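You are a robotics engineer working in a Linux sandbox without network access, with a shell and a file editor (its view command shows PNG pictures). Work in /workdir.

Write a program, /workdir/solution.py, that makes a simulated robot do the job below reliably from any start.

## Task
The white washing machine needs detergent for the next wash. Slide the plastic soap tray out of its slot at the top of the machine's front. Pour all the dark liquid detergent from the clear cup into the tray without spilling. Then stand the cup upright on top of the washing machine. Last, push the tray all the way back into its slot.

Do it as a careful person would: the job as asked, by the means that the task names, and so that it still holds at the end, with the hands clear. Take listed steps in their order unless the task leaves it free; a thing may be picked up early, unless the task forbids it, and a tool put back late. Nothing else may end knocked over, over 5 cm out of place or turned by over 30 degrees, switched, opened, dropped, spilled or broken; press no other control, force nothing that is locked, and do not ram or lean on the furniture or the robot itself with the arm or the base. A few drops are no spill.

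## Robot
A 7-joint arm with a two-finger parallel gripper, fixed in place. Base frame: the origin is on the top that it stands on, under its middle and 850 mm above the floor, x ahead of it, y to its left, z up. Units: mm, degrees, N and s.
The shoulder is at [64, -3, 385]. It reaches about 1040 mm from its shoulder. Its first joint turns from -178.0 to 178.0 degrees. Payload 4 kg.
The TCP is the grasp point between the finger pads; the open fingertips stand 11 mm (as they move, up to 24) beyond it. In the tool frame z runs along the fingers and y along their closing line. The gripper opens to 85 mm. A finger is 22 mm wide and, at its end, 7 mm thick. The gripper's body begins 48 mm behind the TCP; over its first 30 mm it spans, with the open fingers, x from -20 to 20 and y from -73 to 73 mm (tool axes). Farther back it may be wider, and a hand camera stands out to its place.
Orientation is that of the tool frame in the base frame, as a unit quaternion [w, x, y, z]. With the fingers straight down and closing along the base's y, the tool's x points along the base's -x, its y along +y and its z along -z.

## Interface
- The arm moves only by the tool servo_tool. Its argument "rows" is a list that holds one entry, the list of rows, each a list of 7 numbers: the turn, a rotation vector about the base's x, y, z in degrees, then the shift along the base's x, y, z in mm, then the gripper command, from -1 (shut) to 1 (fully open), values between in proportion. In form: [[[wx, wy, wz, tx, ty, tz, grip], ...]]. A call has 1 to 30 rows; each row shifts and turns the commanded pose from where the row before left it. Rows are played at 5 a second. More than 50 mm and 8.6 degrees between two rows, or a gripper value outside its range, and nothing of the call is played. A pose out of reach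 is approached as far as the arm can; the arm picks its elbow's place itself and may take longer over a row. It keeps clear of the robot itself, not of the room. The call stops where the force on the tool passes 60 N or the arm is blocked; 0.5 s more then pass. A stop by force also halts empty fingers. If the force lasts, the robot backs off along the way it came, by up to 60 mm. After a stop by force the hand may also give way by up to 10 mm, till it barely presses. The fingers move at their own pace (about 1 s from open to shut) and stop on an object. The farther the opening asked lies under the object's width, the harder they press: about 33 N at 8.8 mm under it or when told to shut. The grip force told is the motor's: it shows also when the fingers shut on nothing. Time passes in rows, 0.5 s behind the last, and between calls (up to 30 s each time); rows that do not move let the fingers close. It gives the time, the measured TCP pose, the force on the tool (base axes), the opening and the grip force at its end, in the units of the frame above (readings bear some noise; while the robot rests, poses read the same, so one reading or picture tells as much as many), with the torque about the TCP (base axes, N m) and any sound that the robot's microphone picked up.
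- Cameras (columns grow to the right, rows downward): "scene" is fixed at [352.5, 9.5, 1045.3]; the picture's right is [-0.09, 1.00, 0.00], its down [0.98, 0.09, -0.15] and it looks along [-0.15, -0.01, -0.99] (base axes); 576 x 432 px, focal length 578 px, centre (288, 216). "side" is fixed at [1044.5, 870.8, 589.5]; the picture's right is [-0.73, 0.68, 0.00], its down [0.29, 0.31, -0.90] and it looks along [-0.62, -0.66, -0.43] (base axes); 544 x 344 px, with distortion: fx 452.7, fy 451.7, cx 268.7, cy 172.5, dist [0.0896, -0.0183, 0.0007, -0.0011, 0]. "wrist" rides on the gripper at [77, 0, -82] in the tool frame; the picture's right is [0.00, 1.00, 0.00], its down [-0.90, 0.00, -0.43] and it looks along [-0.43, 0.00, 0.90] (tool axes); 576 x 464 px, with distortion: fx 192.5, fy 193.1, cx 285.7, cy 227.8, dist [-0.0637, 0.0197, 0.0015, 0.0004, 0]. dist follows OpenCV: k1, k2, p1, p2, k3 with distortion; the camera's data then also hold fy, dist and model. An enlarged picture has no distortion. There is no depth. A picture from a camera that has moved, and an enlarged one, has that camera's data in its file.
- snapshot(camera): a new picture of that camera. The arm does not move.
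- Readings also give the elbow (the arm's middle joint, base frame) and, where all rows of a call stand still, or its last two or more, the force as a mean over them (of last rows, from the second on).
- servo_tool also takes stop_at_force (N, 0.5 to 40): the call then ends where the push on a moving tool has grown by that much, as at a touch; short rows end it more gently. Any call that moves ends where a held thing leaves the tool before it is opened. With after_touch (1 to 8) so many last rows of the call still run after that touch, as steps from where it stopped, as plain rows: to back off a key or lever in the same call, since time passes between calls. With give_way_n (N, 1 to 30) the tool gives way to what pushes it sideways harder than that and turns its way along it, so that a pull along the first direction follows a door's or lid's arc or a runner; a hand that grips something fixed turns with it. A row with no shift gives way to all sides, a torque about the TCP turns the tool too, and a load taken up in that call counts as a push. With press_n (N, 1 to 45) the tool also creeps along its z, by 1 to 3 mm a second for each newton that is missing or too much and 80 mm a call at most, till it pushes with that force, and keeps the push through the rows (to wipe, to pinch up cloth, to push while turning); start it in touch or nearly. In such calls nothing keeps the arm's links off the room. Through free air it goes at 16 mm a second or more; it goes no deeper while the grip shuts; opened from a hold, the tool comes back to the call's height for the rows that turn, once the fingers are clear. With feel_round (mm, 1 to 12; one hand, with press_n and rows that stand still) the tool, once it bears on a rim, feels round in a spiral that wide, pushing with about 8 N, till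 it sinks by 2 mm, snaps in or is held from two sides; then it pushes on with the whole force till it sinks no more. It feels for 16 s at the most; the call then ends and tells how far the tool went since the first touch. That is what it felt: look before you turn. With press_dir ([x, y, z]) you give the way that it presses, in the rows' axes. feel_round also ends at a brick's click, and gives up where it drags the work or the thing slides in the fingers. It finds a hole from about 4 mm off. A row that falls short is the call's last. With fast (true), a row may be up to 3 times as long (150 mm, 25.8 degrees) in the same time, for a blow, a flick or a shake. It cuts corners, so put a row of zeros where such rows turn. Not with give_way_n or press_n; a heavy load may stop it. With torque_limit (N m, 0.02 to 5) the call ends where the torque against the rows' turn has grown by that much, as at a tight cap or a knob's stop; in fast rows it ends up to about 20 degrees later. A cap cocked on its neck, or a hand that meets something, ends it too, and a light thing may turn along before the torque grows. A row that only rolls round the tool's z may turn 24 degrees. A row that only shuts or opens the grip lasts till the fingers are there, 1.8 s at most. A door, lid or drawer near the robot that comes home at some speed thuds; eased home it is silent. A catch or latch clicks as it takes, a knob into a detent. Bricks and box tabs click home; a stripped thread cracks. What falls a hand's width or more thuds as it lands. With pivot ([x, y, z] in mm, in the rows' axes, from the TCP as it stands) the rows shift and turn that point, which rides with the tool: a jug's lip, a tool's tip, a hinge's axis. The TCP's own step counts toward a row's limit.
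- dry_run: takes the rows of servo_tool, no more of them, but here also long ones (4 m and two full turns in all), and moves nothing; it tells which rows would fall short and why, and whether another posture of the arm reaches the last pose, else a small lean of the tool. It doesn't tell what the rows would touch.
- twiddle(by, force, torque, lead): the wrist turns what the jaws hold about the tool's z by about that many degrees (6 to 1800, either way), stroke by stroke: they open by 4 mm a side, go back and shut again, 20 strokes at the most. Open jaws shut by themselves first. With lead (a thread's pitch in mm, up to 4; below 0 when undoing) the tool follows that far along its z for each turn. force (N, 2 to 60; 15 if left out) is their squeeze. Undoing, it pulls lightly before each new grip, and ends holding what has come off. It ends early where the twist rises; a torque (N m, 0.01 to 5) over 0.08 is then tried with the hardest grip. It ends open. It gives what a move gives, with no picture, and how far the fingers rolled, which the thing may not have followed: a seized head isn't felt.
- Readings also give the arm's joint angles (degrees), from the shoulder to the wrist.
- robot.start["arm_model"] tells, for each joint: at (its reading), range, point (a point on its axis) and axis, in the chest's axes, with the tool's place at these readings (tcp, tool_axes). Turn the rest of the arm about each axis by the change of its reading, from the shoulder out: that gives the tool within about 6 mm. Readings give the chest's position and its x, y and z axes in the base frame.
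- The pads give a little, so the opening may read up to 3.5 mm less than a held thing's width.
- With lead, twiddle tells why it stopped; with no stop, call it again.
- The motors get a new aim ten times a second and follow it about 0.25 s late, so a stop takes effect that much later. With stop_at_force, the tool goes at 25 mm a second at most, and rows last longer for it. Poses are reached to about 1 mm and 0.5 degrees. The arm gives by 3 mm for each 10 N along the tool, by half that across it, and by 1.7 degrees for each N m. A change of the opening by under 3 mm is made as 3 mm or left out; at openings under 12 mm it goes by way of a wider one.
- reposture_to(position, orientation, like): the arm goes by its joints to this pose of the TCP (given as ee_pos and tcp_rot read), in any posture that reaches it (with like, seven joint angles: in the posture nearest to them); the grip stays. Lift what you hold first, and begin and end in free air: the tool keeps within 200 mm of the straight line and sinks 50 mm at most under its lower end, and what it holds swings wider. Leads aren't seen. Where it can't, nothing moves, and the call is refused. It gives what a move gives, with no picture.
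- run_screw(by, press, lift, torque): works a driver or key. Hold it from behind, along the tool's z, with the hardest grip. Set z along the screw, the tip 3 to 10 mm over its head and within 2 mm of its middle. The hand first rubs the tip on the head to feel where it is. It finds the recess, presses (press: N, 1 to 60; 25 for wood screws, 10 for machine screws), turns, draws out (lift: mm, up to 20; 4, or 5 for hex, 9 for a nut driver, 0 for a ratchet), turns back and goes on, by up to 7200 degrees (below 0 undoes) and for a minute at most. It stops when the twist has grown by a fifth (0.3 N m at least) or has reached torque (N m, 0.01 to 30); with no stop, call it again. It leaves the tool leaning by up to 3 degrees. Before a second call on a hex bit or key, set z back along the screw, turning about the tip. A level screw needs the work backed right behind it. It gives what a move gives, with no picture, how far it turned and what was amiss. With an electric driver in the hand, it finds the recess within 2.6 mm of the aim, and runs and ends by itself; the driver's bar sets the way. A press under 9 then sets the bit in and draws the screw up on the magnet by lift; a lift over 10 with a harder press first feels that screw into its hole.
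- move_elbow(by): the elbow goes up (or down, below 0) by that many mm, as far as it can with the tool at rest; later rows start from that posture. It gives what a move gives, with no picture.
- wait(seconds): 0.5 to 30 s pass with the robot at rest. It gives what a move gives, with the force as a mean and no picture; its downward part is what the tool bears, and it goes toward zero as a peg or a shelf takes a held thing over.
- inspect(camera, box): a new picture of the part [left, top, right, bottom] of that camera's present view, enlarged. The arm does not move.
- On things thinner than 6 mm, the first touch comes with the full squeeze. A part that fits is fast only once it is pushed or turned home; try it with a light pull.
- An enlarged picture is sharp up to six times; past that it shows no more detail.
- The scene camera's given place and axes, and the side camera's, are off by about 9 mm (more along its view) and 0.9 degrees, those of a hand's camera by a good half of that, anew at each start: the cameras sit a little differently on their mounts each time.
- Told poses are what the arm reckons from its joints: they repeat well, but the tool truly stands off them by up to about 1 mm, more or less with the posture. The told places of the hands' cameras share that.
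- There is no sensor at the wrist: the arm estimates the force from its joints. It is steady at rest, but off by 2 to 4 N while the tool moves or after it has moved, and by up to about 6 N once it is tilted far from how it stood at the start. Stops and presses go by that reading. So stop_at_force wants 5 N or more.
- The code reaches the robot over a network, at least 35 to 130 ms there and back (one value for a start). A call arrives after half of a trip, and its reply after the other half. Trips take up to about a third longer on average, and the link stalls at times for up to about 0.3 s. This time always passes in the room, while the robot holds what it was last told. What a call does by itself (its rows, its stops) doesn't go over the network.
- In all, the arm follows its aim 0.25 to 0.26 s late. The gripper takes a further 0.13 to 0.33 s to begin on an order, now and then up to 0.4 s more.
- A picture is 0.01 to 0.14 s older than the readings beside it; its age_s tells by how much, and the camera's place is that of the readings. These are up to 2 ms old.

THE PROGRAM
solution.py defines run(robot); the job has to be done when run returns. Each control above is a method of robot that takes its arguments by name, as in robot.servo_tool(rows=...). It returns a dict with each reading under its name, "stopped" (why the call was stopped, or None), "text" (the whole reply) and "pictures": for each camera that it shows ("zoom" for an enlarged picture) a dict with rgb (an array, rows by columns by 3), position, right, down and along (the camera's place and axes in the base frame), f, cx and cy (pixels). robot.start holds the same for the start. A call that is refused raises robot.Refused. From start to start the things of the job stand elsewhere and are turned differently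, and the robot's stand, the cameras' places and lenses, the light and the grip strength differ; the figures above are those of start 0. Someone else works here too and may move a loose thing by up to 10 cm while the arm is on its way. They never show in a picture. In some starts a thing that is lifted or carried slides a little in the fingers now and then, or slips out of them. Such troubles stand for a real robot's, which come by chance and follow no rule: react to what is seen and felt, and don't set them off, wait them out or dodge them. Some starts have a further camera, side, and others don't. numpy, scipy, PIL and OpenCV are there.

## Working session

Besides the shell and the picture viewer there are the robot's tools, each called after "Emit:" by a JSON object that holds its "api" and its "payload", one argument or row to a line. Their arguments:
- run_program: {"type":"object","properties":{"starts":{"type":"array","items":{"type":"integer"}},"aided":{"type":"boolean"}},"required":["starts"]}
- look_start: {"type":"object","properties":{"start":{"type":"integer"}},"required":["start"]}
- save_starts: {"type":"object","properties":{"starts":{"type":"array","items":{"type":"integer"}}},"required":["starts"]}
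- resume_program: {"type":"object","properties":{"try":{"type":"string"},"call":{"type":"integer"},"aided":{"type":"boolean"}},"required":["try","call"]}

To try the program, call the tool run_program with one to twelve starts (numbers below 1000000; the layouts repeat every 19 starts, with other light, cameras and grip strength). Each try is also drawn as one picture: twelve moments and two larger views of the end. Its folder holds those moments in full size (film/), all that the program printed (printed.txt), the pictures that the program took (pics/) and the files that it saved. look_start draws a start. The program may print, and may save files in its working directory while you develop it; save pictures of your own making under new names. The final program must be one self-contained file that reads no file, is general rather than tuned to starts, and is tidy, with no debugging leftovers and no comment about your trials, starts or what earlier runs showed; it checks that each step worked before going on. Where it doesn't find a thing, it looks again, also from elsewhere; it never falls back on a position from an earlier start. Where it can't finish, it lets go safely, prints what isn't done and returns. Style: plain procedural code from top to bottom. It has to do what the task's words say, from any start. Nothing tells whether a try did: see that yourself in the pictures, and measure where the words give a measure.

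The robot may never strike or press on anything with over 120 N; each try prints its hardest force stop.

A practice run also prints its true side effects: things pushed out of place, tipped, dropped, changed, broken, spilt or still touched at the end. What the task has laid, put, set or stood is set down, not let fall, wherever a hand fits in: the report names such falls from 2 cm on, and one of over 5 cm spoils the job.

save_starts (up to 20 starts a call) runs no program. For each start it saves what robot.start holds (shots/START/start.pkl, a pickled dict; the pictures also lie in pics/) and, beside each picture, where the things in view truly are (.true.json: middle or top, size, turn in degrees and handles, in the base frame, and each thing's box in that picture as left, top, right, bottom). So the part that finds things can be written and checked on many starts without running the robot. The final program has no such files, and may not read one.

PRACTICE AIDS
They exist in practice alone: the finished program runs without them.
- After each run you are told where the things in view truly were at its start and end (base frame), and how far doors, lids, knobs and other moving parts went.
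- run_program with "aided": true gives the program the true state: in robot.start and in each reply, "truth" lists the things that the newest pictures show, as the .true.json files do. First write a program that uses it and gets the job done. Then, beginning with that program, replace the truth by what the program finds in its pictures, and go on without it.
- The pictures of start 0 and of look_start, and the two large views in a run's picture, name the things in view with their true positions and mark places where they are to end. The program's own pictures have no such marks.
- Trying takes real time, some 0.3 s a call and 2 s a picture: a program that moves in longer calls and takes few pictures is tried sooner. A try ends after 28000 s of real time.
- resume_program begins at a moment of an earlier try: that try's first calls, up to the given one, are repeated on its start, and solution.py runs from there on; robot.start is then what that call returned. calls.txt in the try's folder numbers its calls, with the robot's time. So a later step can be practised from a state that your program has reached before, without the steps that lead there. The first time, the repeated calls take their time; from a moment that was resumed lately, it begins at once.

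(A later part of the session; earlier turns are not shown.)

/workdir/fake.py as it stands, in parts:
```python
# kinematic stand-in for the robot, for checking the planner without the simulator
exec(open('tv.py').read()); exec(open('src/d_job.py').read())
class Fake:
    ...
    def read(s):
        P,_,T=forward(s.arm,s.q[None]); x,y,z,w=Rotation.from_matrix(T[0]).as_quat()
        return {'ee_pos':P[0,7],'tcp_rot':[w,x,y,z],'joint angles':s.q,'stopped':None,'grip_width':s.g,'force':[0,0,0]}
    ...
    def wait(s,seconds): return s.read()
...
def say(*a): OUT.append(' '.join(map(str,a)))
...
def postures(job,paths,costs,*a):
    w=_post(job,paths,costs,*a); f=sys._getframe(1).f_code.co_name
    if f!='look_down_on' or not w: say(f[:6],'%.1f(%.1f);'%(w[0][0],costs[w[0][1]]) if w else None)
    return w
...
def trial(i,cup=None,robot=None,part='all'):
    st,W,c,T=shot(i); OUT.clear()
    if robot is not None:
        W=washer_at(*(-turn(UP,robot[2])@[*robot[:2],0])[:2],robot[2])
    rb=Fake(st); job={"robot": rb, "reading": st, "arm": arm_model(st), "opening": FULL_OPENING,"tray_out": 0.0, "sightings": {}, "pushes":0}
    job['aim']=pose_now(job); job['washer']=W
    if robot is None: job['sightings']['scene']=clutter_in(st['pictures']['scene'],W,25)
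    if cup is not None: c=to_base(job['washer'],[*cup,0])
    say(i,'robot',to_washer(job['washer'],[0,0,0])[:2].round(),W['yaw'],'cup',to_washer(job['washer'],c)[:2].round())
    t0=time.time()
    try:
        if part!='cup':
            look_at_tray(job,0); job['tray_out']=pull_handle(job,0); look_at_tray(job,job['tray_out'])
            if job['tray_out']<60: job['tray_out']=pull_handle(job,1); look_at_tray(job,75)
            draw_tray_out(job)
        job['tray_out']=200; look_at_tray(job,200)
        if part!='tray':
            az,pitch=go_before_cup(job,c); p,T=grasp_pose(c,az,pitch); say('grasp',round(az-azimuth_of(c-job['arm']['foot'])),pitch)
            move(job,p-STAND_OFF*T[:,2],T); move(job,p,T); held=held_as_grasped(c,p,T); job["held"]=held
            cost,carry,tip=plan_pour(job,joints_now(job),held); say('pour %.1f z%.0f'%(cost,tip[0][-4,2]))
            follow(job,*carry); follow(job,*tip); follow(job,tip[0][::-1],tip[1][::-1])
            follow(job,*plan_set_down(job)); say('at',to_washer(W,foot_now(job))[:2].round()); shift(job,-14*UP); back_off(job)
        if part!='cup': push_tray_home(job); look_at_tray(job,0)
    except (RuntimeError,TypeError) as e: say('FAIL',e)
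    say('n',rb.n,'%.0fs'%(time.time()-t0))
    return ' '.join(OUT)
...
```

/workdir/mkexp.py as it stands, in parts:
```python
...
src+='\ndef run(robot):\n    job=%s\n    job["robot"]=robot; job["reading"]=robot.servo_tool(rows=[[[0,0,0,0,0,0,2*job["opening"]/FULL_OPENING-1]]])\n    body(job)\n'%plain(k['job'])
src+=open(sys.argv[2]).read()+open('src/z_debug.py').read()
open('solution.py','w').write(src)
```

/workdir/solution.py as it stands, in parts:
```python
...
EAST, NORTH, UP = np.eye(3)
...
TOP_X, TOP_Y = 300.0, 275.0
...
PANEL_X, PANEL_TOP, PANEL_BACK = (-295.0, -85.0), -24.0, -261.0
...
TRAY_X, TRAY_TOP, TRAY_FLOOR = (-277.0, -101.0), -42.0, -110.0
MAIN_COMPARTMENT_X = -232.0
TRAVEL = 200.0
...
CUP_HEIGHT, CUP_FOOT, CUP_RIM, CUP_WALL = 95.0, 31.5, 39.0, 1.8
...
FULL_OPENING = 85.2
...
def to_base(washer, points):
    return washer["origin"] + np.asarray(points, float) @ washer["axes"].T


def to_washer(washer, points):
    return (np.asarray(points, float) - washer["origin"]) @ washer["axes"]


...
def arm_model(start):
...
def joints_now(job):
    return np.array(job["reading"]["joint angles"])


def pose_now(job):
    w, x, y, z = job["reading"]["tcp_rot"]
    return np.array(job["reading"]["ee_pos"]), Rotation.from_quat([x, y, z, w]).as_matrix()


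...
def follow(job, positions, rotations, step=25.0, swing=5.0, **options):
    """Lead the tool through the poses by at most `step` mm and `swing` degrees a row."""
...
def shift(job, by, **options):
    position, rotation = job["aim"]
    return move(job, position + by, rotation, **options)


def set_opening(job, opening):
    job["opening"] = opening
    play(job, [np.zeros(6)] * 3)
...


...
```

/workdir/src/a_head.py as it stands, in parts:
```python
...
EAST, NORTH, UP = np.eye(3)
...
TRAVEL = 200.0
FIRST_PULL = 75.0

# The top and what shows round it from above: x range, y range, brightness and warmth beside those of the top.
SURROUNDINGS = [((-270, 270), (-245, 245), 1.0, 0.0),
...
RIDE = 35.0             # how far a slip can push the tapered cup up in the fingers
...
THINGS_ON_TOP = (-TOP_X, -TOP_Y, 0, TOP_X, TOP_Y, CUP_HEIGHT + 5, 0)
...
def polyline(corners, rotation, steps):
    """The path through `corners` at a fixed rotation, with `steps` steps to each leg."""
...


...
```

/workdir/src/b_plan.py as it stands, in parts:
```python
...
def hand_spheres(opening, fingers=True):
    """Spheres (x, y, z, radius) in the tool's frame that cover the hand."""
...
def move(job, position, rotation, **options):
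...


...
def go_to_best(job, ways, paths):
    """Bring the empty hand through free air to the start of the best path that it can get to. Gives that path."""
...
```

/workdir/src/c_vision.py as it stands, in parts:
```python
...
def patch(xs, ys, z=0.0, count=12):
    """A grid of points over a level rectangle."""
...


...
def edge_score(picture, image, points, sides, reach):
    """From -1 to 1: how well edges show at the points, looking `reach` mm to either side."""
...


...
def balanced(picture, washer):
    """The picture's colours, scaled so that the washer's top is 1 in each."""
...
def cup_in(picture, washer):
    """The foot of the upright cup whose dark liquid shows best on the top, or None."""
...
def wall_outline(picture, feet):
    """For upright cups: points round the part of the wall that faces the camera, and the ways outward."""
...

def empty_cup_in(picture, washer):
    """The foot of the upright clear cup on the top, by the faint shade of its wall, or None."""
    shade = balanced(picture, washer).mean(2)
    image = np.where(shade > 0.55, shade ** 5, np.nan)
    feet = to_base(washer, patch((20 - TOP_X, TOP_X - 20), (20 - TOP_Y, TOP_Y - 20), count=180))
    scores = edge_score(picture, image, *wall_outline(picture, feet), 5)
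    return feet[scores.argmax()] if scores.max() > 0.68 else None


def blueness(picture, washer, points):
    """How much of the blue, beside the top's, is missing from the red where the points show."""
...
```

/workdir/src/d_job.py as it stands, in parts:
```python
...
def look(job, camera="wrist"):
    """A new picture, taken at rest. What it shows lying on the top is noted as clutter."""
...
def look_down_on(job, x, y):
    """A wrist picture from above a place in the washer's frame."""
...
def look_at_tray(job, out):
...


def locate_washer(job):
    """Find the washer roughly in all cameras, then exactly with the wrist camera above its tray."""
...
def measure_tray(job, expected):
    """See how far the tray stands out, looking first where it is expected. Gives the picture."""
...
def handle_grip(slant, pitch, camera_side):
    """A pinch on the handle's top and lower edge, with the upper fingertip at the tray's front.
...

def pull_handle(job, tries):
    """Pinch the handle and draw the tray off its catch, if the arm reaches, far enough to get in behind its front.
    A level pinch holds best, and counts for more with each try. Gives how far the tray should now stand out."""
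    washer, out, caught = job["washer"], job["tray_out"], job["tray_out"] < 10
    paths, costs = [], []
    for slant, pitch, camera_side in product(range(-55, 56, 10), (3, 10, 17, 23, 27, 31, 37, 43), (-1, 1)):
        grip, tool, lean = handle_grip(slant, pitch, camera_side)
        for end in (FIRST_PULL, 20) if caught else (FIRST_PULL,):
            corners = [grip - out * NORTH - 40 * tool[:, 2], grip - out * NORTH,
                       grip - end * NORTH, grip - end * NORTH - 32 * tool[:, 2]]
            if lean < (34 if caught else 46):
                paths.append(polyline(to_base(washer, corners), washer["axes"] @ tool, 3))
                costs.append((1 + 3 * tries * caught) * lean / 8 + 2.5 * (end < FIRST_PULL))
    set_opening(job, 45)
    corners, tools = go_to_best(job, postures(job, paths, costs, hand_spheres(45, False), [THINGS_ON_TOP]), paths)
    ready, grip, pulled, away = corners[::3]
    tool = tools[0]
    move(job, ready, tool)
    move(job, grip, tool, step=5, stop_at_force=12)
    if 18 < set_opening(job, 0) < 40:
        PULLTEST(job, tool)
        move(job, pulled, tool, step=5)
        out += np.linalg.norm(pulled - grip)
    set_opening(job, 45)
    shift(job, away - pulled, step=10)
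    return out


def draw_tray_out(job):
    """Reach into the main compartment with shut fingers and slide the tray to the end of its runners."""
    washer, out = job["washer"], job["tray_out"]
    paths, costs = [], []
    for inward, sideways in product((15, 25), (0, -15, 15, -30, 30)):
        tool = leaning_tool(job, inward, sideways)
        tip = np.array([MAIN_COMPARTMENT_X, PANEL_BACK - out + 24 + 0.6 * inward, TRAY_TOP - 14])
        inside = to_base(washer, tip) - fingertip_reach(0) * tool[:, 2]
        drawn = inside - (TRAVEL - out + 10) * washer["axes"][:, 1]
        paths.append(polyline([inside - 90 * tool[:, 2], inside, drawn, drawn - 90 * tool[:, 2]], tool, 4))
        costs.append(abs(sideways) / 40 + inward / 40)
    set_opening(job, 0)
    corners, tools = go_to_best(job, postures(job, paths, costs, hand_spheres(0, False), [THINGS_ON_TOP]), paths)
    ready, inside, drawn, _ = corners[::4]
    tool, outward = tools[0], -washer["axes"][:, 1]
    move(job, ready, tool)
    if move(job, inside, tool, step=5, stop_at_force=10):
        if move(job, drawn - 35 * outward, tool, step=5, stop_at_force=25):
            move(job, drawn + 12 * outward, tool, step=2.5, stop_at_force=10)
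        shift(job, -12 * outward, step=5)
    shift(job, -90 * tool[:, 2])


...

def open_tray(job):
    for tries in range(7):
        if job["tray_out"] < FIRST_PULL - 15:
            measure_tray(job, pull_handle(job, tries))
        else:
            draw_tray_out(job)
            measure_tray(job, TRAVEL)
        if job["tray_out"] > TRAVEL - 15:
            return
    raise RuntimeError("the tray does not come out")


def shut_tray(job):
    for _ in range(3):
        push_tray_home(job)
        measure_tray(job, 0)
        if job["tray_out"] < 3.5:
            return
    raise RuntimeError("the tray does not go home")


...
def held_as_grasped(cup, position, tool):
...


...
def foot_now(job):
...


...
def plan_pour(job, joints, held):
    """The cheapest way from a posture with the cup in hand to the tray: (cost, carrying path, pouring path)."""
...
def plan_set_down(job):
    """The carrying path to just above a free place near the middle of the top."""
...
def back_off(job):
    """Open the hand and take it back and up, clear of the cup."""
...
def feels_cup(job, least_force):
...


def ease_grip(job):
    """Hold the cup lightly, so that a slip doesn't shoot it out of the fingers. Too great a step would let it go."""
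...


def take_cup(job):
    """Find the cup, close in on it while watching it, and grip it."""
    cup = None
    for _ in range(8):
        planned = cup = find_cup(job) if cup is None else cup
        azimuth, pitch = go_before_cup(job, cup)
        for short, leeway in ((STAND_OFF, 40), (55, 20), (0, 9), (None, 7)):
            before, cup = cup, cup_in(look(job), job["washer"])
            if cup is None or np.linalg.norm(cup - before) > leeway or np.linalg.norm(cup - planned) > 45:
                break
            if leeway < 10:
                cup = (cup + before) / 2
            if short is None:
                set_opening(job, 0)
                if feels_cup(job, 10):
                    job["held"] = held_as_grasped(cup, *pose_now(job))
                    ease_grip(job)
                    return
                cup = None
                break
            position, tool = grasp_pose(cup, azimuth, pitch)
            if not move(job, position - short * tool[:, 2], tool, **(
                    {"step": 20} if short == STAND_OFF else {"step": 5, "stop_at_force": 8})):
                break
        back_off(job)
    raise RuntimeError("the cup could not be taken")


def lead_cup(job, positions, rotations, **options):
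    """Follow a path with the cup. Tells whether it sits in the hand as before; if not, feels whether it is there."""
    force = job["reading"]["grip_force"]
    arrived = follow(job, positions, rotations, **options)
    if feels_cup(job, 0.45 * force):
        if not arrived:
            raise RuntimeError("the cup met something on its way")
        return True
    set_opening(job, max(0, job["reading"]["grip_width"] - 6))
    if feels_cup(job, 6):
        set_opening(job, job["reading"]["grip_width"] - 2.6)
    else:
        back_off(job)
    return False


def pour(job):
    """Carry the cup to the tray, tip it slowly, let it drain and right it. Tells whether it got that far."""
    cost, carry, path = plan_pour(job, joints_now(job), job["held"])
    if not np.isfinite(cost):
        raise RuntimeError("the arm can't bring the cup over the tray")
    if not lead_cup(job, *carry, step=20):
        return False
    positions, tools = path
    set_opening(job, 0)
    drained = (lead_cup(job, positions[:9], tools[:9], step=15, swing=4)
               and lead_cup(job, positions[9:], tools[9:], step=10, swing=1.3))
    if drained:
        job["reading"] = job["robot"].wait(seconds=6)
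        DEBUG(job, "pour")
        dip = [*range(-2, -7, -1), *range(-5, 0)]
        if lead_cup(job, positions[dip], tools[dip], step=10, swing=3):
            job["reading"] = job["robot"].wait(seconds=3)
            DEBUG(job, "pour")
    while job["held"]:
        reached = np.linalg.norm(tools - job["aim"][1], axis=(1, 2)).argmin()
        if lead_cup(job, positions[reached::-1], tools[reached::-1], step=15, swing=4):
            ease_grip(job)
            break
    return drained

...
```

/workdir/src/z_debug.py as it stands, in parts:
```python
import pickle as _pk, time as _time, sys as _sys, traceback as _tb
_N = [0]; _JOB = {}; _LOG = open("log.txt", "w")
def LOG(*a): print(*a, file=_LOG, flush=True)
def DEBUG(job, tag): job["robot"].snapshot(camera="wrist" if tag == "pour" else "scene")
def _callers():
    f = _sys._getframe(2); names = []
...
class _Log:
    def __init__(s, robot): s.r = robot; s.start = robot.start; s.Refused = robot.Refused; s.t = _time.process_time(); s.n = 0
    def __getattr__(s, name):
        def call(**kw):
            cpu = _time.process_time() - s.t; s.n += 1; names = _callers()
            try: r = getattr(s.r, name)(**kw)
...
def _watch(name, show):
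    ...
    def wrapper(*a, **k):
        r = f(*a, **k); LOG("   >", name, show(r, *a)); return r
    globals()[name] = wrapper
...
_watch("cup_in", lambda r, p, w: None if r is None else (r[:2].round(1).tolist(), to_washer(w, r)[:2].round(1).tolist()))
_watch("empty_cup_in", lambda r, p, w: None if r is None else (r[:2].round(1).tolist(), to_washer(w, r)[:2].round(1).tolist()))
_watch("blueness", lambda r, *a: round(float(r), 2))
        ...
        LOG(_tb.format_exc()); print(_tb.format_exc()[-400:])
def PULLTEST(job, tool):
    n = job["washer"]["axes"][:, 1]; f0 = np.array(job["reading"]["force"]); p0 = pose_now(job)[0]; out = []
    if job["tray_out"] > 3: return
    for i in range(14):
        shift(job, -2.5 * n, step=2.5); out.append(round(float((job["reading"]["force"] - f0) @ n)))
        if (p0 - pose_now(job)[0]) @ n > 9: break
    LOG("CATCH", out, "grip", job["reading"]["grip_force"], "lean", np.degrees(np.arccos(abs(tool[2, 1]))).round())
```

```bash
cd /workdir && python3 - <<'E'
s=open('src/d_job.py').read()
s=s.replace("        PULLTEST(job, tool)\n","")
a=s.index("def lead_cup(")
s=s[:a]+'''def lead_cup(job, positions, rotations, **options):
    """Follow a path with the cup. Tells whether it got there with the cup sitting as before.
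    If the grip has slackened, it closes on the cup again, or else leaves it where it fell."""
    force = job["reading"]["grip_force"]
    arrived = follow(job, positions, rotations, **options)
    if feels_cup(job, 0.45 * force):
        return arrived
    set_opening(job, max(0, job["reading"]["grip_width"] - 6))
    if feels_cup(job, 6):
        set_opening(job, job["reading"]["grip_width"] - 2.6)
    else:
        back_off(job)
    return False


def pour(job):
    """Carry the cup to the tray, tip it slowly, let it drain and right it. Tells whether it got that far."""
    cost, carry, path = plan_pour(job, joints_now(job), job["held"])
    if not np.isfinite(cost):
        raise RuntimeError("the arm can't bring the cup over the tray")
    if not lead_cup(job, *carry, step=20):
        return False
    positions, tools = path
    set_opening(job, 0)
    drained = (lead_cup(job, positions[:9], tools[:9], step=15, swing=4)
               and lead_cup(job, positions[9:], tools[9:], step=10, swing=1.3))
    if drained:
        job["reading"] = job["robot"].wait(seconds=6)
        second_dip = [*range(-2, -7, -1), *range(-5, 0)]
        if lead_cup(job, positions[second_dip], tools[second_dip], step=10, swing=3):
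            job["reading"] = job["robot"].wait(seconds=3)
    for _ in range(3):
        reached = np.linalg.norm(tools - job["aim"][1], axis=(1, 2)).argmin()
        if job["held"] and lead_cup(job, positions[reached::-1], tools[reached::-1], step=15, swing=4):
            ease_grip(job)
            break
    return drained


def put_down(job):
    """Lower the cup until the top bears it, and let go."""
    for _ in range(3):
        shift(job, (-RIDE - foot_now(job)[2]) * UP, step=2, stop_at_force=6)
        if foot_now(job)[2] < 5:
            break
    job["cup"] = foot_now(job) * [1, 1, 0]
    back_off(job)


def stand_cup(job):
    """Carry the cup to a free place on the top and put it down."""
    look(job, "scene")
    for _ in range(4):
        if job["held"] and lead_cup(job, *plan_set_down(job), step=20):
            put_down(job)
    if job["held"]:
        raise RuntimeError("the cup does not get to a free place")


def empty_cup(job):
    """Pour the detergent into the tray and stand the cup on the top. A cup that slips is set down and taken anew."""
    for _ in range(4):
        take_cup(job)
        drained = pour(job)
        stand_cup(job)
        if drained and cup_in(look(job), job["washer"]) is None:
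            return
    raise RuntimeError("the detergent does not leave the cup")


def check_cup(job):
    """See that the empty cup stands upright on the top."""
    for place in (None, (-190, -175), (-30, -200), (-30, 60), (-190, 60)):
        try:
            picture = look_down_on(job, *place) if place else look(job)
        except RuntimeError:
            continue
        if empty_cup_in(picture, job["washer"], job["cup"]) is not None:
            return
    raise RuntimeError("the cup is not seen standing on the washer")


def check_detergent(job):
    """See that the detergent lies in the tray."""
    picture = measure_tray(job, TRAVEL)
    front = PANEL_BACK - job["tray_out"]
    floor = patch((MAIN_COMPARTMENT_X - 25, MAIN_COMPARTMENT_X + 25), (front + 50, front + 110), TRAY_FLOOR)
    if blueness(picture, job["washer"], to_base(job["washer"], floor)) < 0.08:
        raise RuntimeError("no detergent is seen in the tray")


# ---------------------------------------------------------------- the job

def free_hand(job):
    """Put down the cup, if the hand holds it and there is a safe place for it."""
    try:
        if job["held"]:
            stand_cup(job)
    except (RuntimeError, job["robot"].Refused):
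        if (np.abs(to_washer(job["washer"], foot_now(job))[:2]) < (TOP_X - CUP_RIM, TOP_Y - CUP_RIM)).all():
            put_down(job)
        else:
            print("The hand keeps the cup, as it would fall here.")


def run(robot):
    job = {"robot": robot, "reading": robot.start, "arm": arm_model(robot.start), "opening": FULL_OPENING,
           "tray_out": 0.0, "pushes": 0, "sightings": {}, "held": None}
    job["aim"] = pose_now(job)
    to_do = ["slide the tray out", "pour the detergent", "stand the cup on the washer", "push the tray in"]
    try:
        locate_washer(job)
        open_tray(job)
        del to_do[0]
        empty_cup(job)
        check_cup(job)
        check_detergent(job)
        del to_do[:2]
        shut_tray(job)
        print("The detergent is in the tray, the cup stands on the washer and the tray is shut.")
    except (RuntimeError, robot.Refused) as trouble:
        free_hand(job)
        print(f"Stopped: {trouble}. Not done, or not seen to be done: {', '.join(to_do)}.")
'''
s=s.replace("""                    job["held"] = held_as_grasped(cup, *pose_now(job))
""","""                    job["cup"], job["held"] = cup, held_as_grasped(cup, *pose_now(job))
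""")
open('src/d_job.py','w').write(s)
s=open('src/c_vision.py').read()
s=s.replace('''def empty_cup_in(picture, washer):
    """The foot of the upright clear cup on the top, by the faint shade of its wall, or None."""''','''def empty_cup_in(picture, washer, expected):
    """The foot of the upright clear cup on the top, by the faint shade of its wall, or None.
    Less of a sign will do at the place where it is expected."""''')
s=s.replace('''    scores = edge_score(picture, image, *wall_outline(picture, feet), 5)
''','''    scores = edge_score(picture, image, *wall_outline(picture, feet), 5)
    scores += 0.18 * (np.linalg.norm(feet - expected, axis=1) < 15)
''')
open('src/c_vision.py','w').write(s)
s=open('src/z_debug.py').read()
s=s[:s.index("def PULLTEST")]
s=s.replace('''def DEBUG(job, tag): job["robot"].snapshot(camera="wrist" if tag == "pour" else "scene")
''','')
s=s.replace('''            s.t = _time.process_time()
            return r
''','''            s.t = _time.process_time()
            if name == "wait" and DIPS: s.snapshot(camera="wrist")
            return r
''')
s=s.replace('''_watch("empty_cup_in", lambda r, p, w: None if r is None else (r[:2].round(1).tolist(), to_washer(w, r)[:2].round(1).tolist()))''','''def _raw(p, w):
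    shade = balanced(p, w).mean(2); image = np.where(shade > 0.55, shade ** 5, np.nan)
    feet = to_base(w, patch((20 - TOP_X, TOP_X - 20), (20 - TOP_Y, TOP_Y - 20), count=180))
    return round(float(edge_score(p, image, *wall_outline(p, feet), 5).max()), 2)
_watch("empty_cup_in", lambda r, p, w, e: (_raw(p, w), None if r is None else (r[:2].round(1).tolist(), round(float(np.linalg.norm(r - e))))))''')
s=s.replace("_N = [0];","DIPS = True; _N = [0];")
s=s.replace("LOG(\"   >\", name, show(r, *a)); return r","v = show(r, *a); LOG(\"   >\", name, v)\n        if name in ('blueness', 'empty_cup_in', 'fit_tray'): print(name, v, end='; ')\n        return r")
open('src/z_debug.py','w').write(s)
E
sh build.sh && python3 -m pyflakes solution.py; python3 -c "import solution"; OMP_NUM_THREADS=1 python3 fake.py 0 | cut -c1-200
```

```text
0 robot [ 180. -105.] 180.0 cup [-260.  161.] pull_h 3.0(1.8); draw_t 2.4(0.6); go_bef 2.0(1.1); grasp -45 7 pour 0.3 z20 at [-30.   0.] push_t 1.9(0.4); n 24 3s
python3.13: No module named pyflakes
```

Emit:
{"api": "run_program", "payload": {
  "starts": [11,0,3,30]
}}

```text
start 11: the program ran to its end; ended at 221 s after 117 calls; force stops 0; side effects: none; picture: runs/028_start11/film.png
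truly, at the start (base frame, mm): apron washer soap drawer middle [193.0, 324.0, -80.0], slid to 0.0 (shut 0.0, open 200.0); blending cup middle [301.0, 165.0, 48.0], turned 97.0 degrees; apron washer top top [202.0, 53.0, 0.0], turned -135.0 degrees; apron washer program dial middle [0.0, 261.0, -73.0], turned to -0.0 degrees (shut 0.0, open 315.0); apron dryer start button middle [247.0, 524.0, -89.0], slid to -0.0 (shut 0.0, open 2.0)
truly, at the end (base frame, mm): apron washer soap drawer middle [182.0, 335.0, -80.0], slid to 15.1 (shut 0.0, open 200.0); blending cup middle [301.0, 165.0, 48.0], turned 97.0 degrees; apron washer top top [202.0, 53.0, 0.0], turned -135.0 degrees; apron washer program dial middle [0.0, 261.0, -73.0], turned to -0.0 degrees (shut 0.0, open 315.0); apron dryer start button middle [247.0, 524.0, -89.0], slid to -0.0 (shut 0.0, open 2.0); sponge middle [173.0, -39.0, 16.0]
truly, parts that move: apron washer soap drawer slides from 0 (shut) to 200 (open) mm: 0 at the start, 0 to 16.3 on the way, 15.1 at the end; apron washer program dial turns from 0 (shut) to 315 (open) degrees: -0 at the start, -0 to -0 on the way, -0 at the end; apron dryer start button slides from 0 (shut) to 2 (open) mm: -0 at the start, -0 to -0 on the way, -0 at the end; apron washer power button slides from 0 (shut) to 2 (open) mm: -0 at the start, -0 to -0 on the way, -0 at the end; apron washer door turns from 0 (shut) to 130 (open) degrees: 0 at the start, 0 to 0 on the way, 0 at the end; apron dryer program dial turns from 0 (shut) to 315 (open) degrees: -0 at the start, -0 to -0 on the way, -0 at the end
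fit_tray (13.5, 0.67); fit_tray (7.5, 0.63); fit_tray (15.0, 0.7); fit_tray (9.5, 0.62); fit_tray (15.5, 0.68); fit_tray (8.5, 0.62); fit_tray (15.0, 0.7); Stopped: the tray does not come out. Not done, or not seen to be done: slide the tray out, pour the detergent, stand the cup on the washer, push the tray in.

start 0: the program ran to its end; ended at 239 s after 106 calls; force stops 0; side effects: none; picture: runs/028_start0/film.png
truly, at the start (base frame, mm): apron washer soap drawer middle [366.0, 93.0, -80.0], slid to 0.0 (shut 0.0, open 200.0); blending cup middle [440.0, -266.0, 48.0], turned -2.0 degrees; apron washer top top [180.0, -105.0, 0.0], turned 180.0 degrees; apron washer program dial middle [185.0, 184.0, -73.0], turned to -0.0 degrees (shut 0.0, open 315.0); apron dryer start button middle [545.0, 196.0, -89.0], slid to -0.0 (shut 0.0, open 2.0)
truly, at the end (base frame, mm): apron washer soap drawer middle [366.0, 93.0, -80.0], slid to 0.0 (shut 0.0, open 200.0); blending cup middle [268.0, -106.0, 48.0], turned -10.0 degrees; apron washer top top [180.0, -105.0, 0.0], turned 180.0 degrees; apron washer program dial middle [185.0, 184.0, -73.0], turned to -0.0 degrees (shut 0.0, open 315.0); apron dryer start button middle [545.0, 196.0, -89.0], slid to -0.0 (shut 0.0, open 2.0); apron dryer power button middle [650.0, 196.0, -89.0], slid to -0.0 (shut 0.0, open 2.0)
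truly, parts that move: apron washer soap drawer slides from 0 (shut) to 200 (open) mm: 0 at the start, 0 to 200 on the way, 0 at the end; apron washer program dial turns from 0 (shut) to 315 (open) degrees: -0 at the start, -0 to -0 on the way, -0 at the end; apron dryer start button slides from 0 (shut) to 2 (open) mm: -0 at the start, -0 to -0 on the way, -0 at the end; apron dryer power button slides from 0 (shut) to 2 (open) mm: -0 at the start, -0 to -0 on the way, -0 at the end; apron dryer program dial turns from 0 (shut) to 315 (open) degrees: -0 at the start, -0 to -0 on the way, -0 at the end; apron washer door turns from 0 (shut) to 130 (open) degrees: 0 at the start, 0 to 0 on the way, 0 at the end; apron washer power button slides from 0 (shut) to 2 (open) mm: -0 at the start, -0 to -0 on the way, -0 at the end; apron washer start button slides from 0 (shut) to 2 (open) mm: -0 at the start, -0 to -0 on the way, -0 at the end
fit_tray (75.0, 0.76); fit_tray (200.0, 0.63); empty_cup_in (0.95, ([267.1, -109.5], 4)); fit_tray (200.0, 0.61); blueness 0.31; fit_tray (0.5, 0.65); The detergent is in the tray, the cup stands on the washer and the tray is shut.

start 3: the program ran to its end; ended at 241 s after 109 calls; force stops 0; side effects: none; picture: runs/028_start3/film.png
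truly, at the start (base frame, mm): apron washer soap drawer middle [479.0, 277.0, -80.0], slid to 0.0 (shut 0.0, open 200.0); blending cup middle [395.0, 316.0, 48.0], turned -100.0 degrees; apron washer top top [470.0, 548.0, 0.0], turned 45.0 degrees; apron washer program dial middle [671.0, 340.0, -73.0], turned to -0.0 degrees (shut 0.0, open 315.0); apron dryer start button middle [425.0, 77.0, -89.0], slid to -0.0 (shut 0.0, open 2.0)
truly, at the end (base frame, mm): apron washer soap drawer middle [479.0, 277.0, -80.0], slid to 0.0 (shut 0.0, open 200.0); blending cup middle [326.0, 571.0, 48.0], turned -88.0 degrees; apron washer top top [470.0, 548.0, 0.0], turned 45.0 degrees; apron washer program dial middle [671.0, 340.0, -73.0], turned to -0.0 degrees (shut 0.0, open 315.0); apron dryer start button middle [425.0, 77.0, -89.0], slid to -0.0 (shut 0.0, open 2.0); sponge middle [609.0, 593.0, 16.0]; apron dryer power button middle [351.0, 3.0, -89.0], slid to -0.0 (shut 0.0, open 2.0); apron washer power button middle [775.0, 455.0, -89.0], slid to -0.0 (shut 0.0, open 2.0)
truly, parts that move: apron washer soap drawer slides from 0 (shut) to 200 (open) mm: 0 at the start, 0 to 200 on the way, 0 at the end; apron washer program dial turns from 0 (shut) to 315 (open) degrees: -0 at the start, -0 to -0 on the way, -0 at the end; apron dryer start button slides from 0 (shut) to 2 (open) mm: -0 at the start, -0 to -0 on the way, -0 at the end; apron dryer power button slides from 0 (shut) to 2 (open) mm: -0 at the start, -0 to -0 on the way, -0 at the end; apron washer power button slides from 0 (shut) to 2 (open) mm: -0 at the start, -0 to -0 on the way, -0 at the end; apron washer start button slides from 0 (shut) to 2 (open) mm: -0 at the start, -0 to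 -0 on the way, -0 at the end; apron washer door turns from 0 (shut) to 130 (open) degrees: 0 at the start, 0 to 0 on the way, 0 at the end; apron dryer program dial turns from 0 (shut) to 315 (open) degrees: -0 at the start, -0 to -0 on the way, -0 at the end
fit_tray (72.5, 0.78); fit_tray (200.0, 0.64); empty_cup_in (0.89, ([323.6, 577.3], 3)); fit_tray (200.5, 0.64); blueness 0.3; fit_tray (-0.5, 0.62); The detergent is in the tray, the cup stands on the washer and the tray is shut.

start 30: the program ran to its end; ended at 218 s after 114 calls; force stops 0; side effects: none; picture: runs/028_start30/film.png
truly, at the start (base frame, mm): apron washer soap drawer middle [193.0, 324.0, -80.0], slid to 0.0 (shut 0.0, open 200.0); blending cup middle [301.0, 165.0, 48.0], turned 97.0 degrees; apron washer top top [202.0, 53.0, 0.0], turned -135.0 degrees; apron dryer start button middle [247.0, 524.0, -89.0], slid to -0.0 (shut 0.0, open 2.0); apron dryer power button middle [321.0, 598.0, -89.0], slid to -0.0 (shut 0.0, open 2.0); apron dryer program dial middle [425.0, 714.0, -73.0], turned to -0.0 degrees (shut 0.0, open 315.0)
truly, at the end (base frame, mm): apron washer soap drawer middle [183.0, 334.0, -80.0], slid to 14.1 (shut 0.0, open 200.0); blending cup middle [301.0, 165.0, 48.0], turned 97.0 degrees; apron washer top top [202.0, 53.0, 0.0], turned -135.0 degrees; apron washer program dial middle [0.0, 261.0, -73.0], turned to -0.0 degrees (shut 0.0, open 315.0); apron dryer start button middle [247.0, 524.0, -89.0], slid to -0.0 (shut 0.0, open 2.0); sponge middle [173.0, -39.0, 16.0]; apron dryer power button middle [321.0, 598.0, -89.0], slid to -0.0 (shut 0.0, open 2.0)
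truly, parts that move: apron washer soap drawer slides from 0 (shut) to 200 (open) mm: 0 at the start, 0 to 17.7 on the way, 14.1 at the end; apron dryer start button slides from 0 (shut) to 2 (open) mm: -0 at the start, -0 to -0 on the way, -0 at the end; apron dryer power button slides from 0 (shut) to 2 (open) mm: -0 at the start, -0 to -0 on the way, -0 at the end; apron dryer program dial turns from 0 (shut) to 315 (open) degrees: -0 at the start, -0 to -0 on the way, -0 at the end; apron washer program dial turns from 0 (shut) to 315 (open) degrees: -0 at the start, -0 to -0 on the way, -0 at the end; apron washer power button slides from 0 (shut) to 2 (open) mm: -0 at the start, -0 to -0 on the way, -0 at the end; apron washer door turns from 0 (shut) to 130 (open) degrees: 0 at the start, 0 to 0 on the way, 0 at the end
fit_tray (14.5, 0.67); fit_tray (13.0, 0.72); fit_tray (11.5, 0.7); fit_tray (10.0, 0.64); fit_tray (8.5, 0.61); fit_tray (16.0, 0.44); fit_tray (13.5, 0.72); Stopped: the tray does not come out. Not done, or not seen to be done: slide the tray out, pour the detergent, stand the cup on the washer, push the tray in.
```

```bash
cd /workdir && ls runs/028_start11 | head -30 && grep -v "look_down\|picture\|route" runs/028_start11/log.txt | grep -v reposture | sed -E 's/ q\[[^]]*\]//' | cut -c1-170 | head -60
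```

```text
calls.txt
film
film.png
k001_locate_washer_wrist.pkl
k002_measure_tray_wrist.pkl
k003_measure_tray_wrist.pkl
k004_measure_tray_wrist.pkl
k005_measure_tray_wrist.pkl
k006_measure_tray_wrist.pkl
k007_measure_tray_wrist.pkl
k008_measure_tray_wrist.pkl
log.txt
pics
printed.txt
solution.py
   > camera_offset ([-8.3, -1.8, 12.1], 0.88)
   > washer_guesses [(1.52, [194.0, 46.0], 226), (1.28, [125.0, 113.0], 226), (0.9, [194.0, 46.0], 46)]
#1 7.7 run/locate_washer repos p[-190.2, -174.7, 175.4] F[1, 2, -1] w85.2/0.0 dev 2   cpu 5.6
#2 8.9 locate_washer/set_opening servo p[-190.2, -175.2, 175.2] F[1, 2, -1] w85.2/0.1   
#3 9.7 run/locate_washer servo p[-190.3, -175.3, 175.3] F[1, 2, -1] w85.2/0.0   
   > fit_washer ([203.1, 49.4], 224.7, 0.74)
#5 13.2 pull_handle/set_opening servo p[-177.6, -183.1, 175.3] F[1, 2, -1] w45.2/0.1   cpu 1.4
#6 16.5 open_tray/pull_handle repos p[-187.4, -462.6, 170.3] F[0, 1, -1] w45.2/0.0 dev 1   cpu 1.3
#7 19.2 open_tray/pull_handle repos p[-162.0, -426.5, 23.5] F[0, 2, 1] w45.2/0.1 dev 0   
#8 21.8 open_tray/pull_handle repos p[-172.3, -347.9, -61.4] F[0, 4, -1] w45.2/0.1 dev 3   
#9 22.6 open_tray/pull_handle servo p[-172.3, -347.7, -61.3] F[0, 4, -1] w45.2/0.1   
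#10 25.0 open_tray/pull_handle servo p[-180.5, -317.4, -80.5] F[-2, 5, 0] w45.6/0.3   
#11 26.9 pull_handle/set_opening servo p[-180.9, -318.8, -83.0] F[-5, 10, -1] w30.0/25.2   
#12 28.5 open_tray/pull_handle servo p[-180.8, -332.6, -83.6] F[4, 4, -2] w29.2/25.4   
#13 30.3 pull_handle/set_opening servo p[-180.5, -334.9, -81.6] F[1, 4, -3] w44.8/0.0   
#14 31.7 open_tray/pull_handle servo p[-174.0, -361.7, -65.7] F[0, 2, -2] w44.8/0.0   
#15 33.9 open_tray/measure_tray repos p[-316.0, -358.7, 40.0] F[0, 3, 0] w44.8/0.0 dev 1   
#16 35.9 open_tray/measure_tray repos p[-451.9, -262.8, 203.9] F[0, 2, -1] w44.8/0.0 dev 1   
#17 37.8 open_tray/measure_tray repos p[-321.9, -232.9, 182.2] F[1, 2, -1] w44.8/0.0 dev 1   
#18 39.6 open_tray/measure_tray repos p[-190.5, -188.6, 175.2] F[0, 1, 0] w44.8/0.0 dev 2   
#19 41.6 measure_tray/set_opening servo p[-190.5, -189.0, 175.1] F[0, 1, 0] w84.8/0.0   
#20 42.5 open_tray/measure_tray servo p[-190.5, -189.0, 175.1] F[0, 1, 0] w84.8/0.0   
   > fit_tray (13.5, 0.67)
#22 44.6 pull_handle/set_opening servo p[-190.5, -189.0, 175.1] F[0, 1, 0] w44.8/0.1   
#23 47.1 open_tray/pull_handle repos p[-189.9, -460.3, 180.0] F[0, 1, -1] w44.8/0.1 dev 1   
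#24 49.7 open_tray/pull_handle repos p[-158.5, -417.2, 42.5] F[0, 2, 0] w44.8/0.0 dev 0   
#25 52.2 open_tray/pull_handle repos p[-173.4, -357.1, -48.9] F[0, 5, -1] w44.8/0.1 dev 0   
#26 53.0 open_tray/pull_handle servo p[-173.2, -356.9, -48.9] F[-1, 4, -2] w44.8/0.0   
#27 55.4 open_tray/pull_handle servo p[-180.9, -329.5, -75.3] F[-2, 5, 0] w44.8/0.2   
#28 57.4 pull_handle/set_opening servo p[-182.0, -331.7, -70.3] F[-4, 5, 9] w11.6/25.4   
#29 60.0 pull_handle/set_opening servo p[-181.8, -331.7, -70.4] F[0, 4, -1] w44.8/0.1   
#30 61.4 open_tray/pull_handle servo p[-175.5, -352.0, -52.9] F[0, 4, -1] w44.8/0.0   
#31 63.8 open_tray/measure_tray repos p[-163.4, -394.5, 31.6] F[2, 3, 0] w44.8/0.1 dev 0   
#32 66.1 open_tray/measure_tray repos p[-188.1, -424.8, 149.5] F[1, 0, 1] w44.8/0.0 dev 1   
#33 68.0 open_tray/measure_tray repos p[-189.9, -184.6, 175.1] F[1, 2, -1] w44.8/0.0 dev 2   
#34 70.0 measure_tray/set_opening servo p[-190.0, -184.7, 175.0] F[0, 2, -1] w84.8/0.0   
#35 70.9 open_tray/measure_tray servo p[-189.9, -184.6, 175.0] F[1, 2, -1] w84.8/0.0   
   > fit_tray (7.5, 0.63)
#37 73.0 pull_handle/set_opening servo p[-190.0, -184.7, 175.0] F[1, 2, -1] w44.8/0.1   
#38 75.7 open_tray/pull_handle repos p[-218.0, -425.5, 172.7] F[0, 1, 0] w44.8/0.0 dev 1   
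#39 78.4 open_tray/pull_handle repos p[-187.6, -427.4, 23.2] F[1, 1, 0] w44.8/0.1 dev 0   
#40 81.2 open_tray/pull_handle repos p[-171.7, -356.3, -66.2] F[0, 5, 0] w44.8/0.1 dev 3   
#41 82.0 open_tray/pull_handle servo p[-172.0, -356.0, -65.2] F[0, 5, -1] w44.8/0.0   
#42 84.4 open_tray/pull_handle servo p[-180.7, -322.1, -82.8] F[-2, 5, 0] w45.2/0.4   
#43 86.2 pull_handle/set_opening servo p[-180.5, -322.2, -85.1] F[-2, 6, -3] w30.0/25.6   
#44 87.4 open_tray/pull_handle servo p[-180.3, -333.4, -85.4] F[0, 0, -3] w30.0/26.2   
#45 89.0 pull_handle/set_opening servo p[-181.3, -334.6, -83.1] F[0, 5, -1] w45.6/0.0   
#46 90.4 open_tray/pull_handle servo p[-173.3, -362.4, -68.4] F[0, 4, -2] w45.6/0.1   
#47 92.3 open_tray/measure_tray repos p[-245.0, -373.1, 27.9] F[0, 3, -1] w45.6/0.0 dev 1   
#48 94.2 open_tray/measure_tray repos p[-292.3, -332.4, 141.7] F[0, 3, -2] w45.6/0.0 dev 0   
#49 96.1 open_tray/measure_tray repos p[-247.2, -208.5, 173.1] F[0, 3, -1] w45.6/0.1 dev 1   
#50 98.5 open_tray/measure_tray repos p[-190.4, -188.7, 175.5] F[0, 2, 0] w45.6/0.1 dev 2   
#51 100.3 measure_tray/set_opening servo p[-190.3, -188.9, 175.5] F[0, 2, 0] w85.2/0.0   
#52 101.2 open_tray/measure_tray servo p[-190.3, -188.9, 175.5] F[0, 2, 1] w85.2/0.0   
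   > fit_tray (15.0, 0.7)
#54 103.1 pull_handle/set_opening servo p[-190.3, -188.9, 175.5] F[0, 2, 1] w45.2/0.0   
#55 106.4 open_tray/pull_handle repos p[-191.9, -459.7, 181.7] F[0, 1, 0] w45.2/0.2 dev 1   
#56 109.6 open_tray/pull_handle repos p[-159.3, -419.5, 43.3] F[1, 3, 0] w45.2/0.0 dev 0   
#57 112.1 open_tray/pull_handle repos p[-173.2, -358.3, -48.0] F[0, 4, -2] w45.2/0.1 dev 0   
#58 112.9 open_tray/pull_handle servo p[-173.3, -358.3, -49.3] F[0, 4, -1] w45.2/0.1   
```

View /workdir/runs/028_start11/film.png

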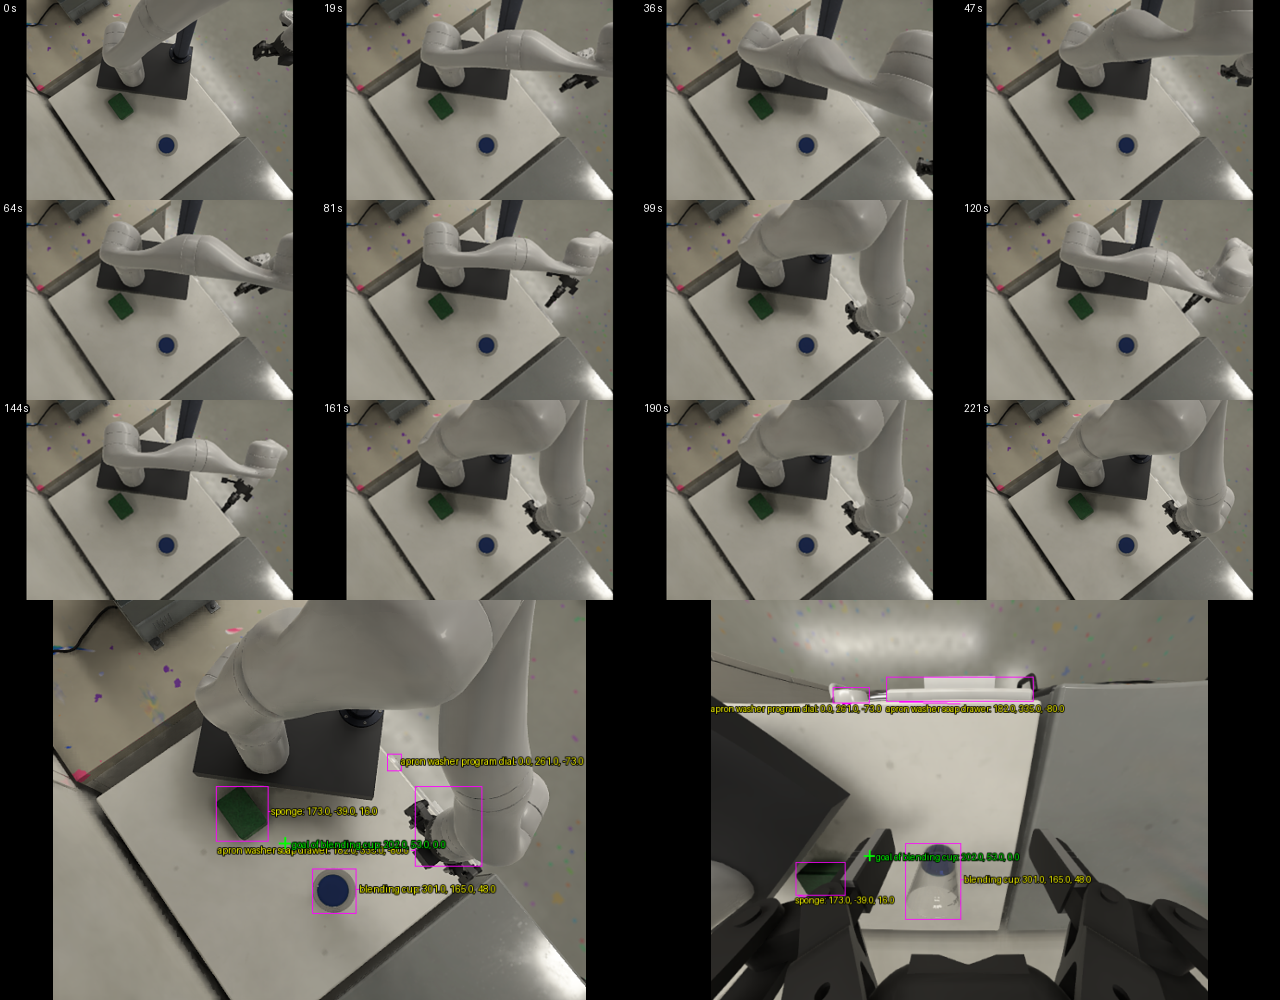

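```bash
cd /workdir && python3 - <<'E'
s=open('src/d_job.py').read()
a=s.index("def pull_handle("); b=s.index("def draw_tray_out(")
s=s[:a]+'''def pull_handle(job, tries):
    """Pinch the handle and draw the tray off its catch, if the arm reaches, far enough to get in behind its front.
    A level pinch holds best, and counts for more with each try. Gives how far the tray should now stand out."""
    washer, out = job["washer"], job["tray_out"]
    paths, costs = [], []
    for slant, pitch, camera_side in product(range(-55, 56, 10), (3, 10, 17, 23, 27, 31), (-1, 1)):
        grip, tool, lean = handle_grip(slant, pitch, camera_side)
        for end in (FIRST_PULL, 66, 25) if out < 10 else (FIRST_PULL, 66):
            away = grip - (end + 33 - 0.65 * lean) * NORTH
            corners = [grip - out * NORTH - 40 * tool[:, 2], grip - out * NORTH, grip - end * NORTH,
                       away, away + 45 * UP]
            if lean < STEEPEST_PINCH and end > out + 5:
                paths.append(polyline(to_base(washer, corners), washer["axes"] @ tool, 2))
                costs.append((1 + 3 * tries * (out < 10)) * lean / 8 + (FIRST_PULL - end) / 18)
    set_opening(job, 45)
    corners, tools = go_to_best(job, postures(job, paths, costs, hand_spheres(45, False), [THINGS_ON_TOP]), paths)
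    ready, grip, pulled, away, above = corners[::2]
    tool = tools[0]
    move(job, ready, tool)
    move(job, grip, tool, step=5, stop_at_force=12)
    if 18 < set_opening(job, 0) < 40:
        move(job, pulled, tool, step=5)
        out += np.linalg.norm(pulled - grip)
    set_opening(job, 45)
    shift(job, away - pulled, step=10)
    shift(job, above - away, step=15)
    return out


'''+s[b:]
s=s.replace("PANEL_BACK - out + 24 + 0.6 * inward,","PANEL_BACK - out + min(24, out / 2 - 12) + 0.6 * inward,")
a=s.index("def open_tray("); b=s.index("def shut_tray(")
s=s[:a]+'''def open_tray(job):
    room_for_fingers = FIRST_PULL - 20
    for tries in range(8):
        if job["tray_out"] < room_for_fingers:
            measure_tray(job, pull_handle(job, tries))
        else:
            draw_tray_out(job)
            measure_tray(job, TRAVEL)
            room_for_fingers = FIRST_PULL - 10
        if job["tray_out"] > TRAVEL - 15:
            return
    raise RuntimeError("the tray does not come out")


'''+s[b:]
open('src/d_job.py','w').write(s)
s=open('src/a_head.py').read()
s=s.replace("FIRST_PULL = 75.0\n","FIRST_PULL = 75.0\nSTEEPEST_PINCH = 34.0   # any steeper, and the lower finger misses the handle\n")
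open('src/a_head.py','w').write(s)
s=open('fake.py').read()
s=s.replace("job['tray_out']=pull_handle(job,0); look_at_tray(job,job['tray_out'])","job['tray_out']=pull_handle(job,0)-6; say('out',round(job['tray_out'])); look_at_tray(job,job['tray_out'])")
s=s.replace("if job['tray_out']<60: job['tray_out']=pull_handle(job,1); look_at_tray(job,75)","if job['tray_out']<55: job['tray_out']=pull_handle(job,1)-6; say('out',round(job['tray_out'])); look_at_tray(job,75)")
open('fake.py','w').write(s)
E
time OMP_NUM_THREADS=1 python3 fake.py 11 0 5 1 7 18 2 3 4 8 | cut -c1-200
```

```text
11 robot [ 180. -105.] -135.0 cup [-149.   -9.] pull_h 9.4(7.0); out 19 pull_h 9.8(4.7); out 60 draw_t None FAIL the arm has no clear way to where it must work n 14 3s
0 robot [ 180. -105.] 180.0 cup [-260.  161.] pull_h 3.0(1.8); out 69 draw_t 3.1(0.6); go_bef 2.0(1.1); grasp -45 7 pour 0.3 z20 at [-30.   0.] push_t 1.9(0.4); n 24 3s
5 robot [-720.  -55.] 0.0 cup [-197. -223.] pull_h 5.4(2.9); out 69 draw_t 3.3(0.6); go_bef 2.1(1.2); grasp 45 7 pour 0.1 z19 at [-30.   0.] push_t 4.8(1.1); n 27 3s
1 robot [-670. -105.] 45.0 cup [  -8. -147.] pull_h 2.9(1.8); out 69 draw_t 3.1(0.6); go_bef 1.9(1.0); grasp 30 7 pour 0.6 z19 at [-90. 120.] push_t 2.0(0.4); n 24 3s
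7 robot [-720. -155.] 0.0 cup [-128.  -67.] pull_h 2.9(1.8); out 69 draw_t 3.1(0.6); go_bef 2.1(1.1); grasp 45 7 pour 0.5 z20 at [-30.   0.] push_t 2.2(0.4); n 27 3s
18 robot [-720. -105.] 0.0 cup [ 175. -138.] pull_h 3.7(1.8); out 69 draw_t 3.1(0.6); go_bef 1.6(0.9); grasp 30 7 pour 1.9 z19 at [-30.   0.] push_t 3.2(0.8); n 29 3s
2 robot [-720. -156.] 45.0 cup [  11. -170.] pull_h 2.5(0.5); out 69 draw_t 3.1(0.6); go_bef 1.9(1.0); grasp 30 7 pour 0.3 z20 at [  30. -180.] push_t 1.8(0.4); n 30 3s
3 robot [-720.  -55.] 45.0 cup [-217. -111.] pull_h 4.3(2.9); out 69 draw_t 3.1(0.6); go_bef 2.1(1.1); grasp 45 7 pour 0.3 z20 at [-90.   0.] push_t 3.8(0.8); n 28 3s
4 robot [-670.  -55.] 45.0 cup [-49.  17.] pull_h 3.5(1.8); out 69 draw_t 3.1(0.6); go_bef 2.0(1.1); grasp 45 7 pour 0.3 z20 at [-90. 120.] push_t 3.1(0.8); n 28 3s
8 robot [-670. -155.] 45.0 cup [-209.  -50.] pull_h 2.3(0.5); out 69 draw_t 3.1(0.6); go_bef 2.1(1.1); grasp 60 7 pour 0.1 z20 at [-90. 120.] push_t 1.5(0.0); n 27 3s
real	0m15.545s
user	0m28.943s
sys	0m0.592s
```

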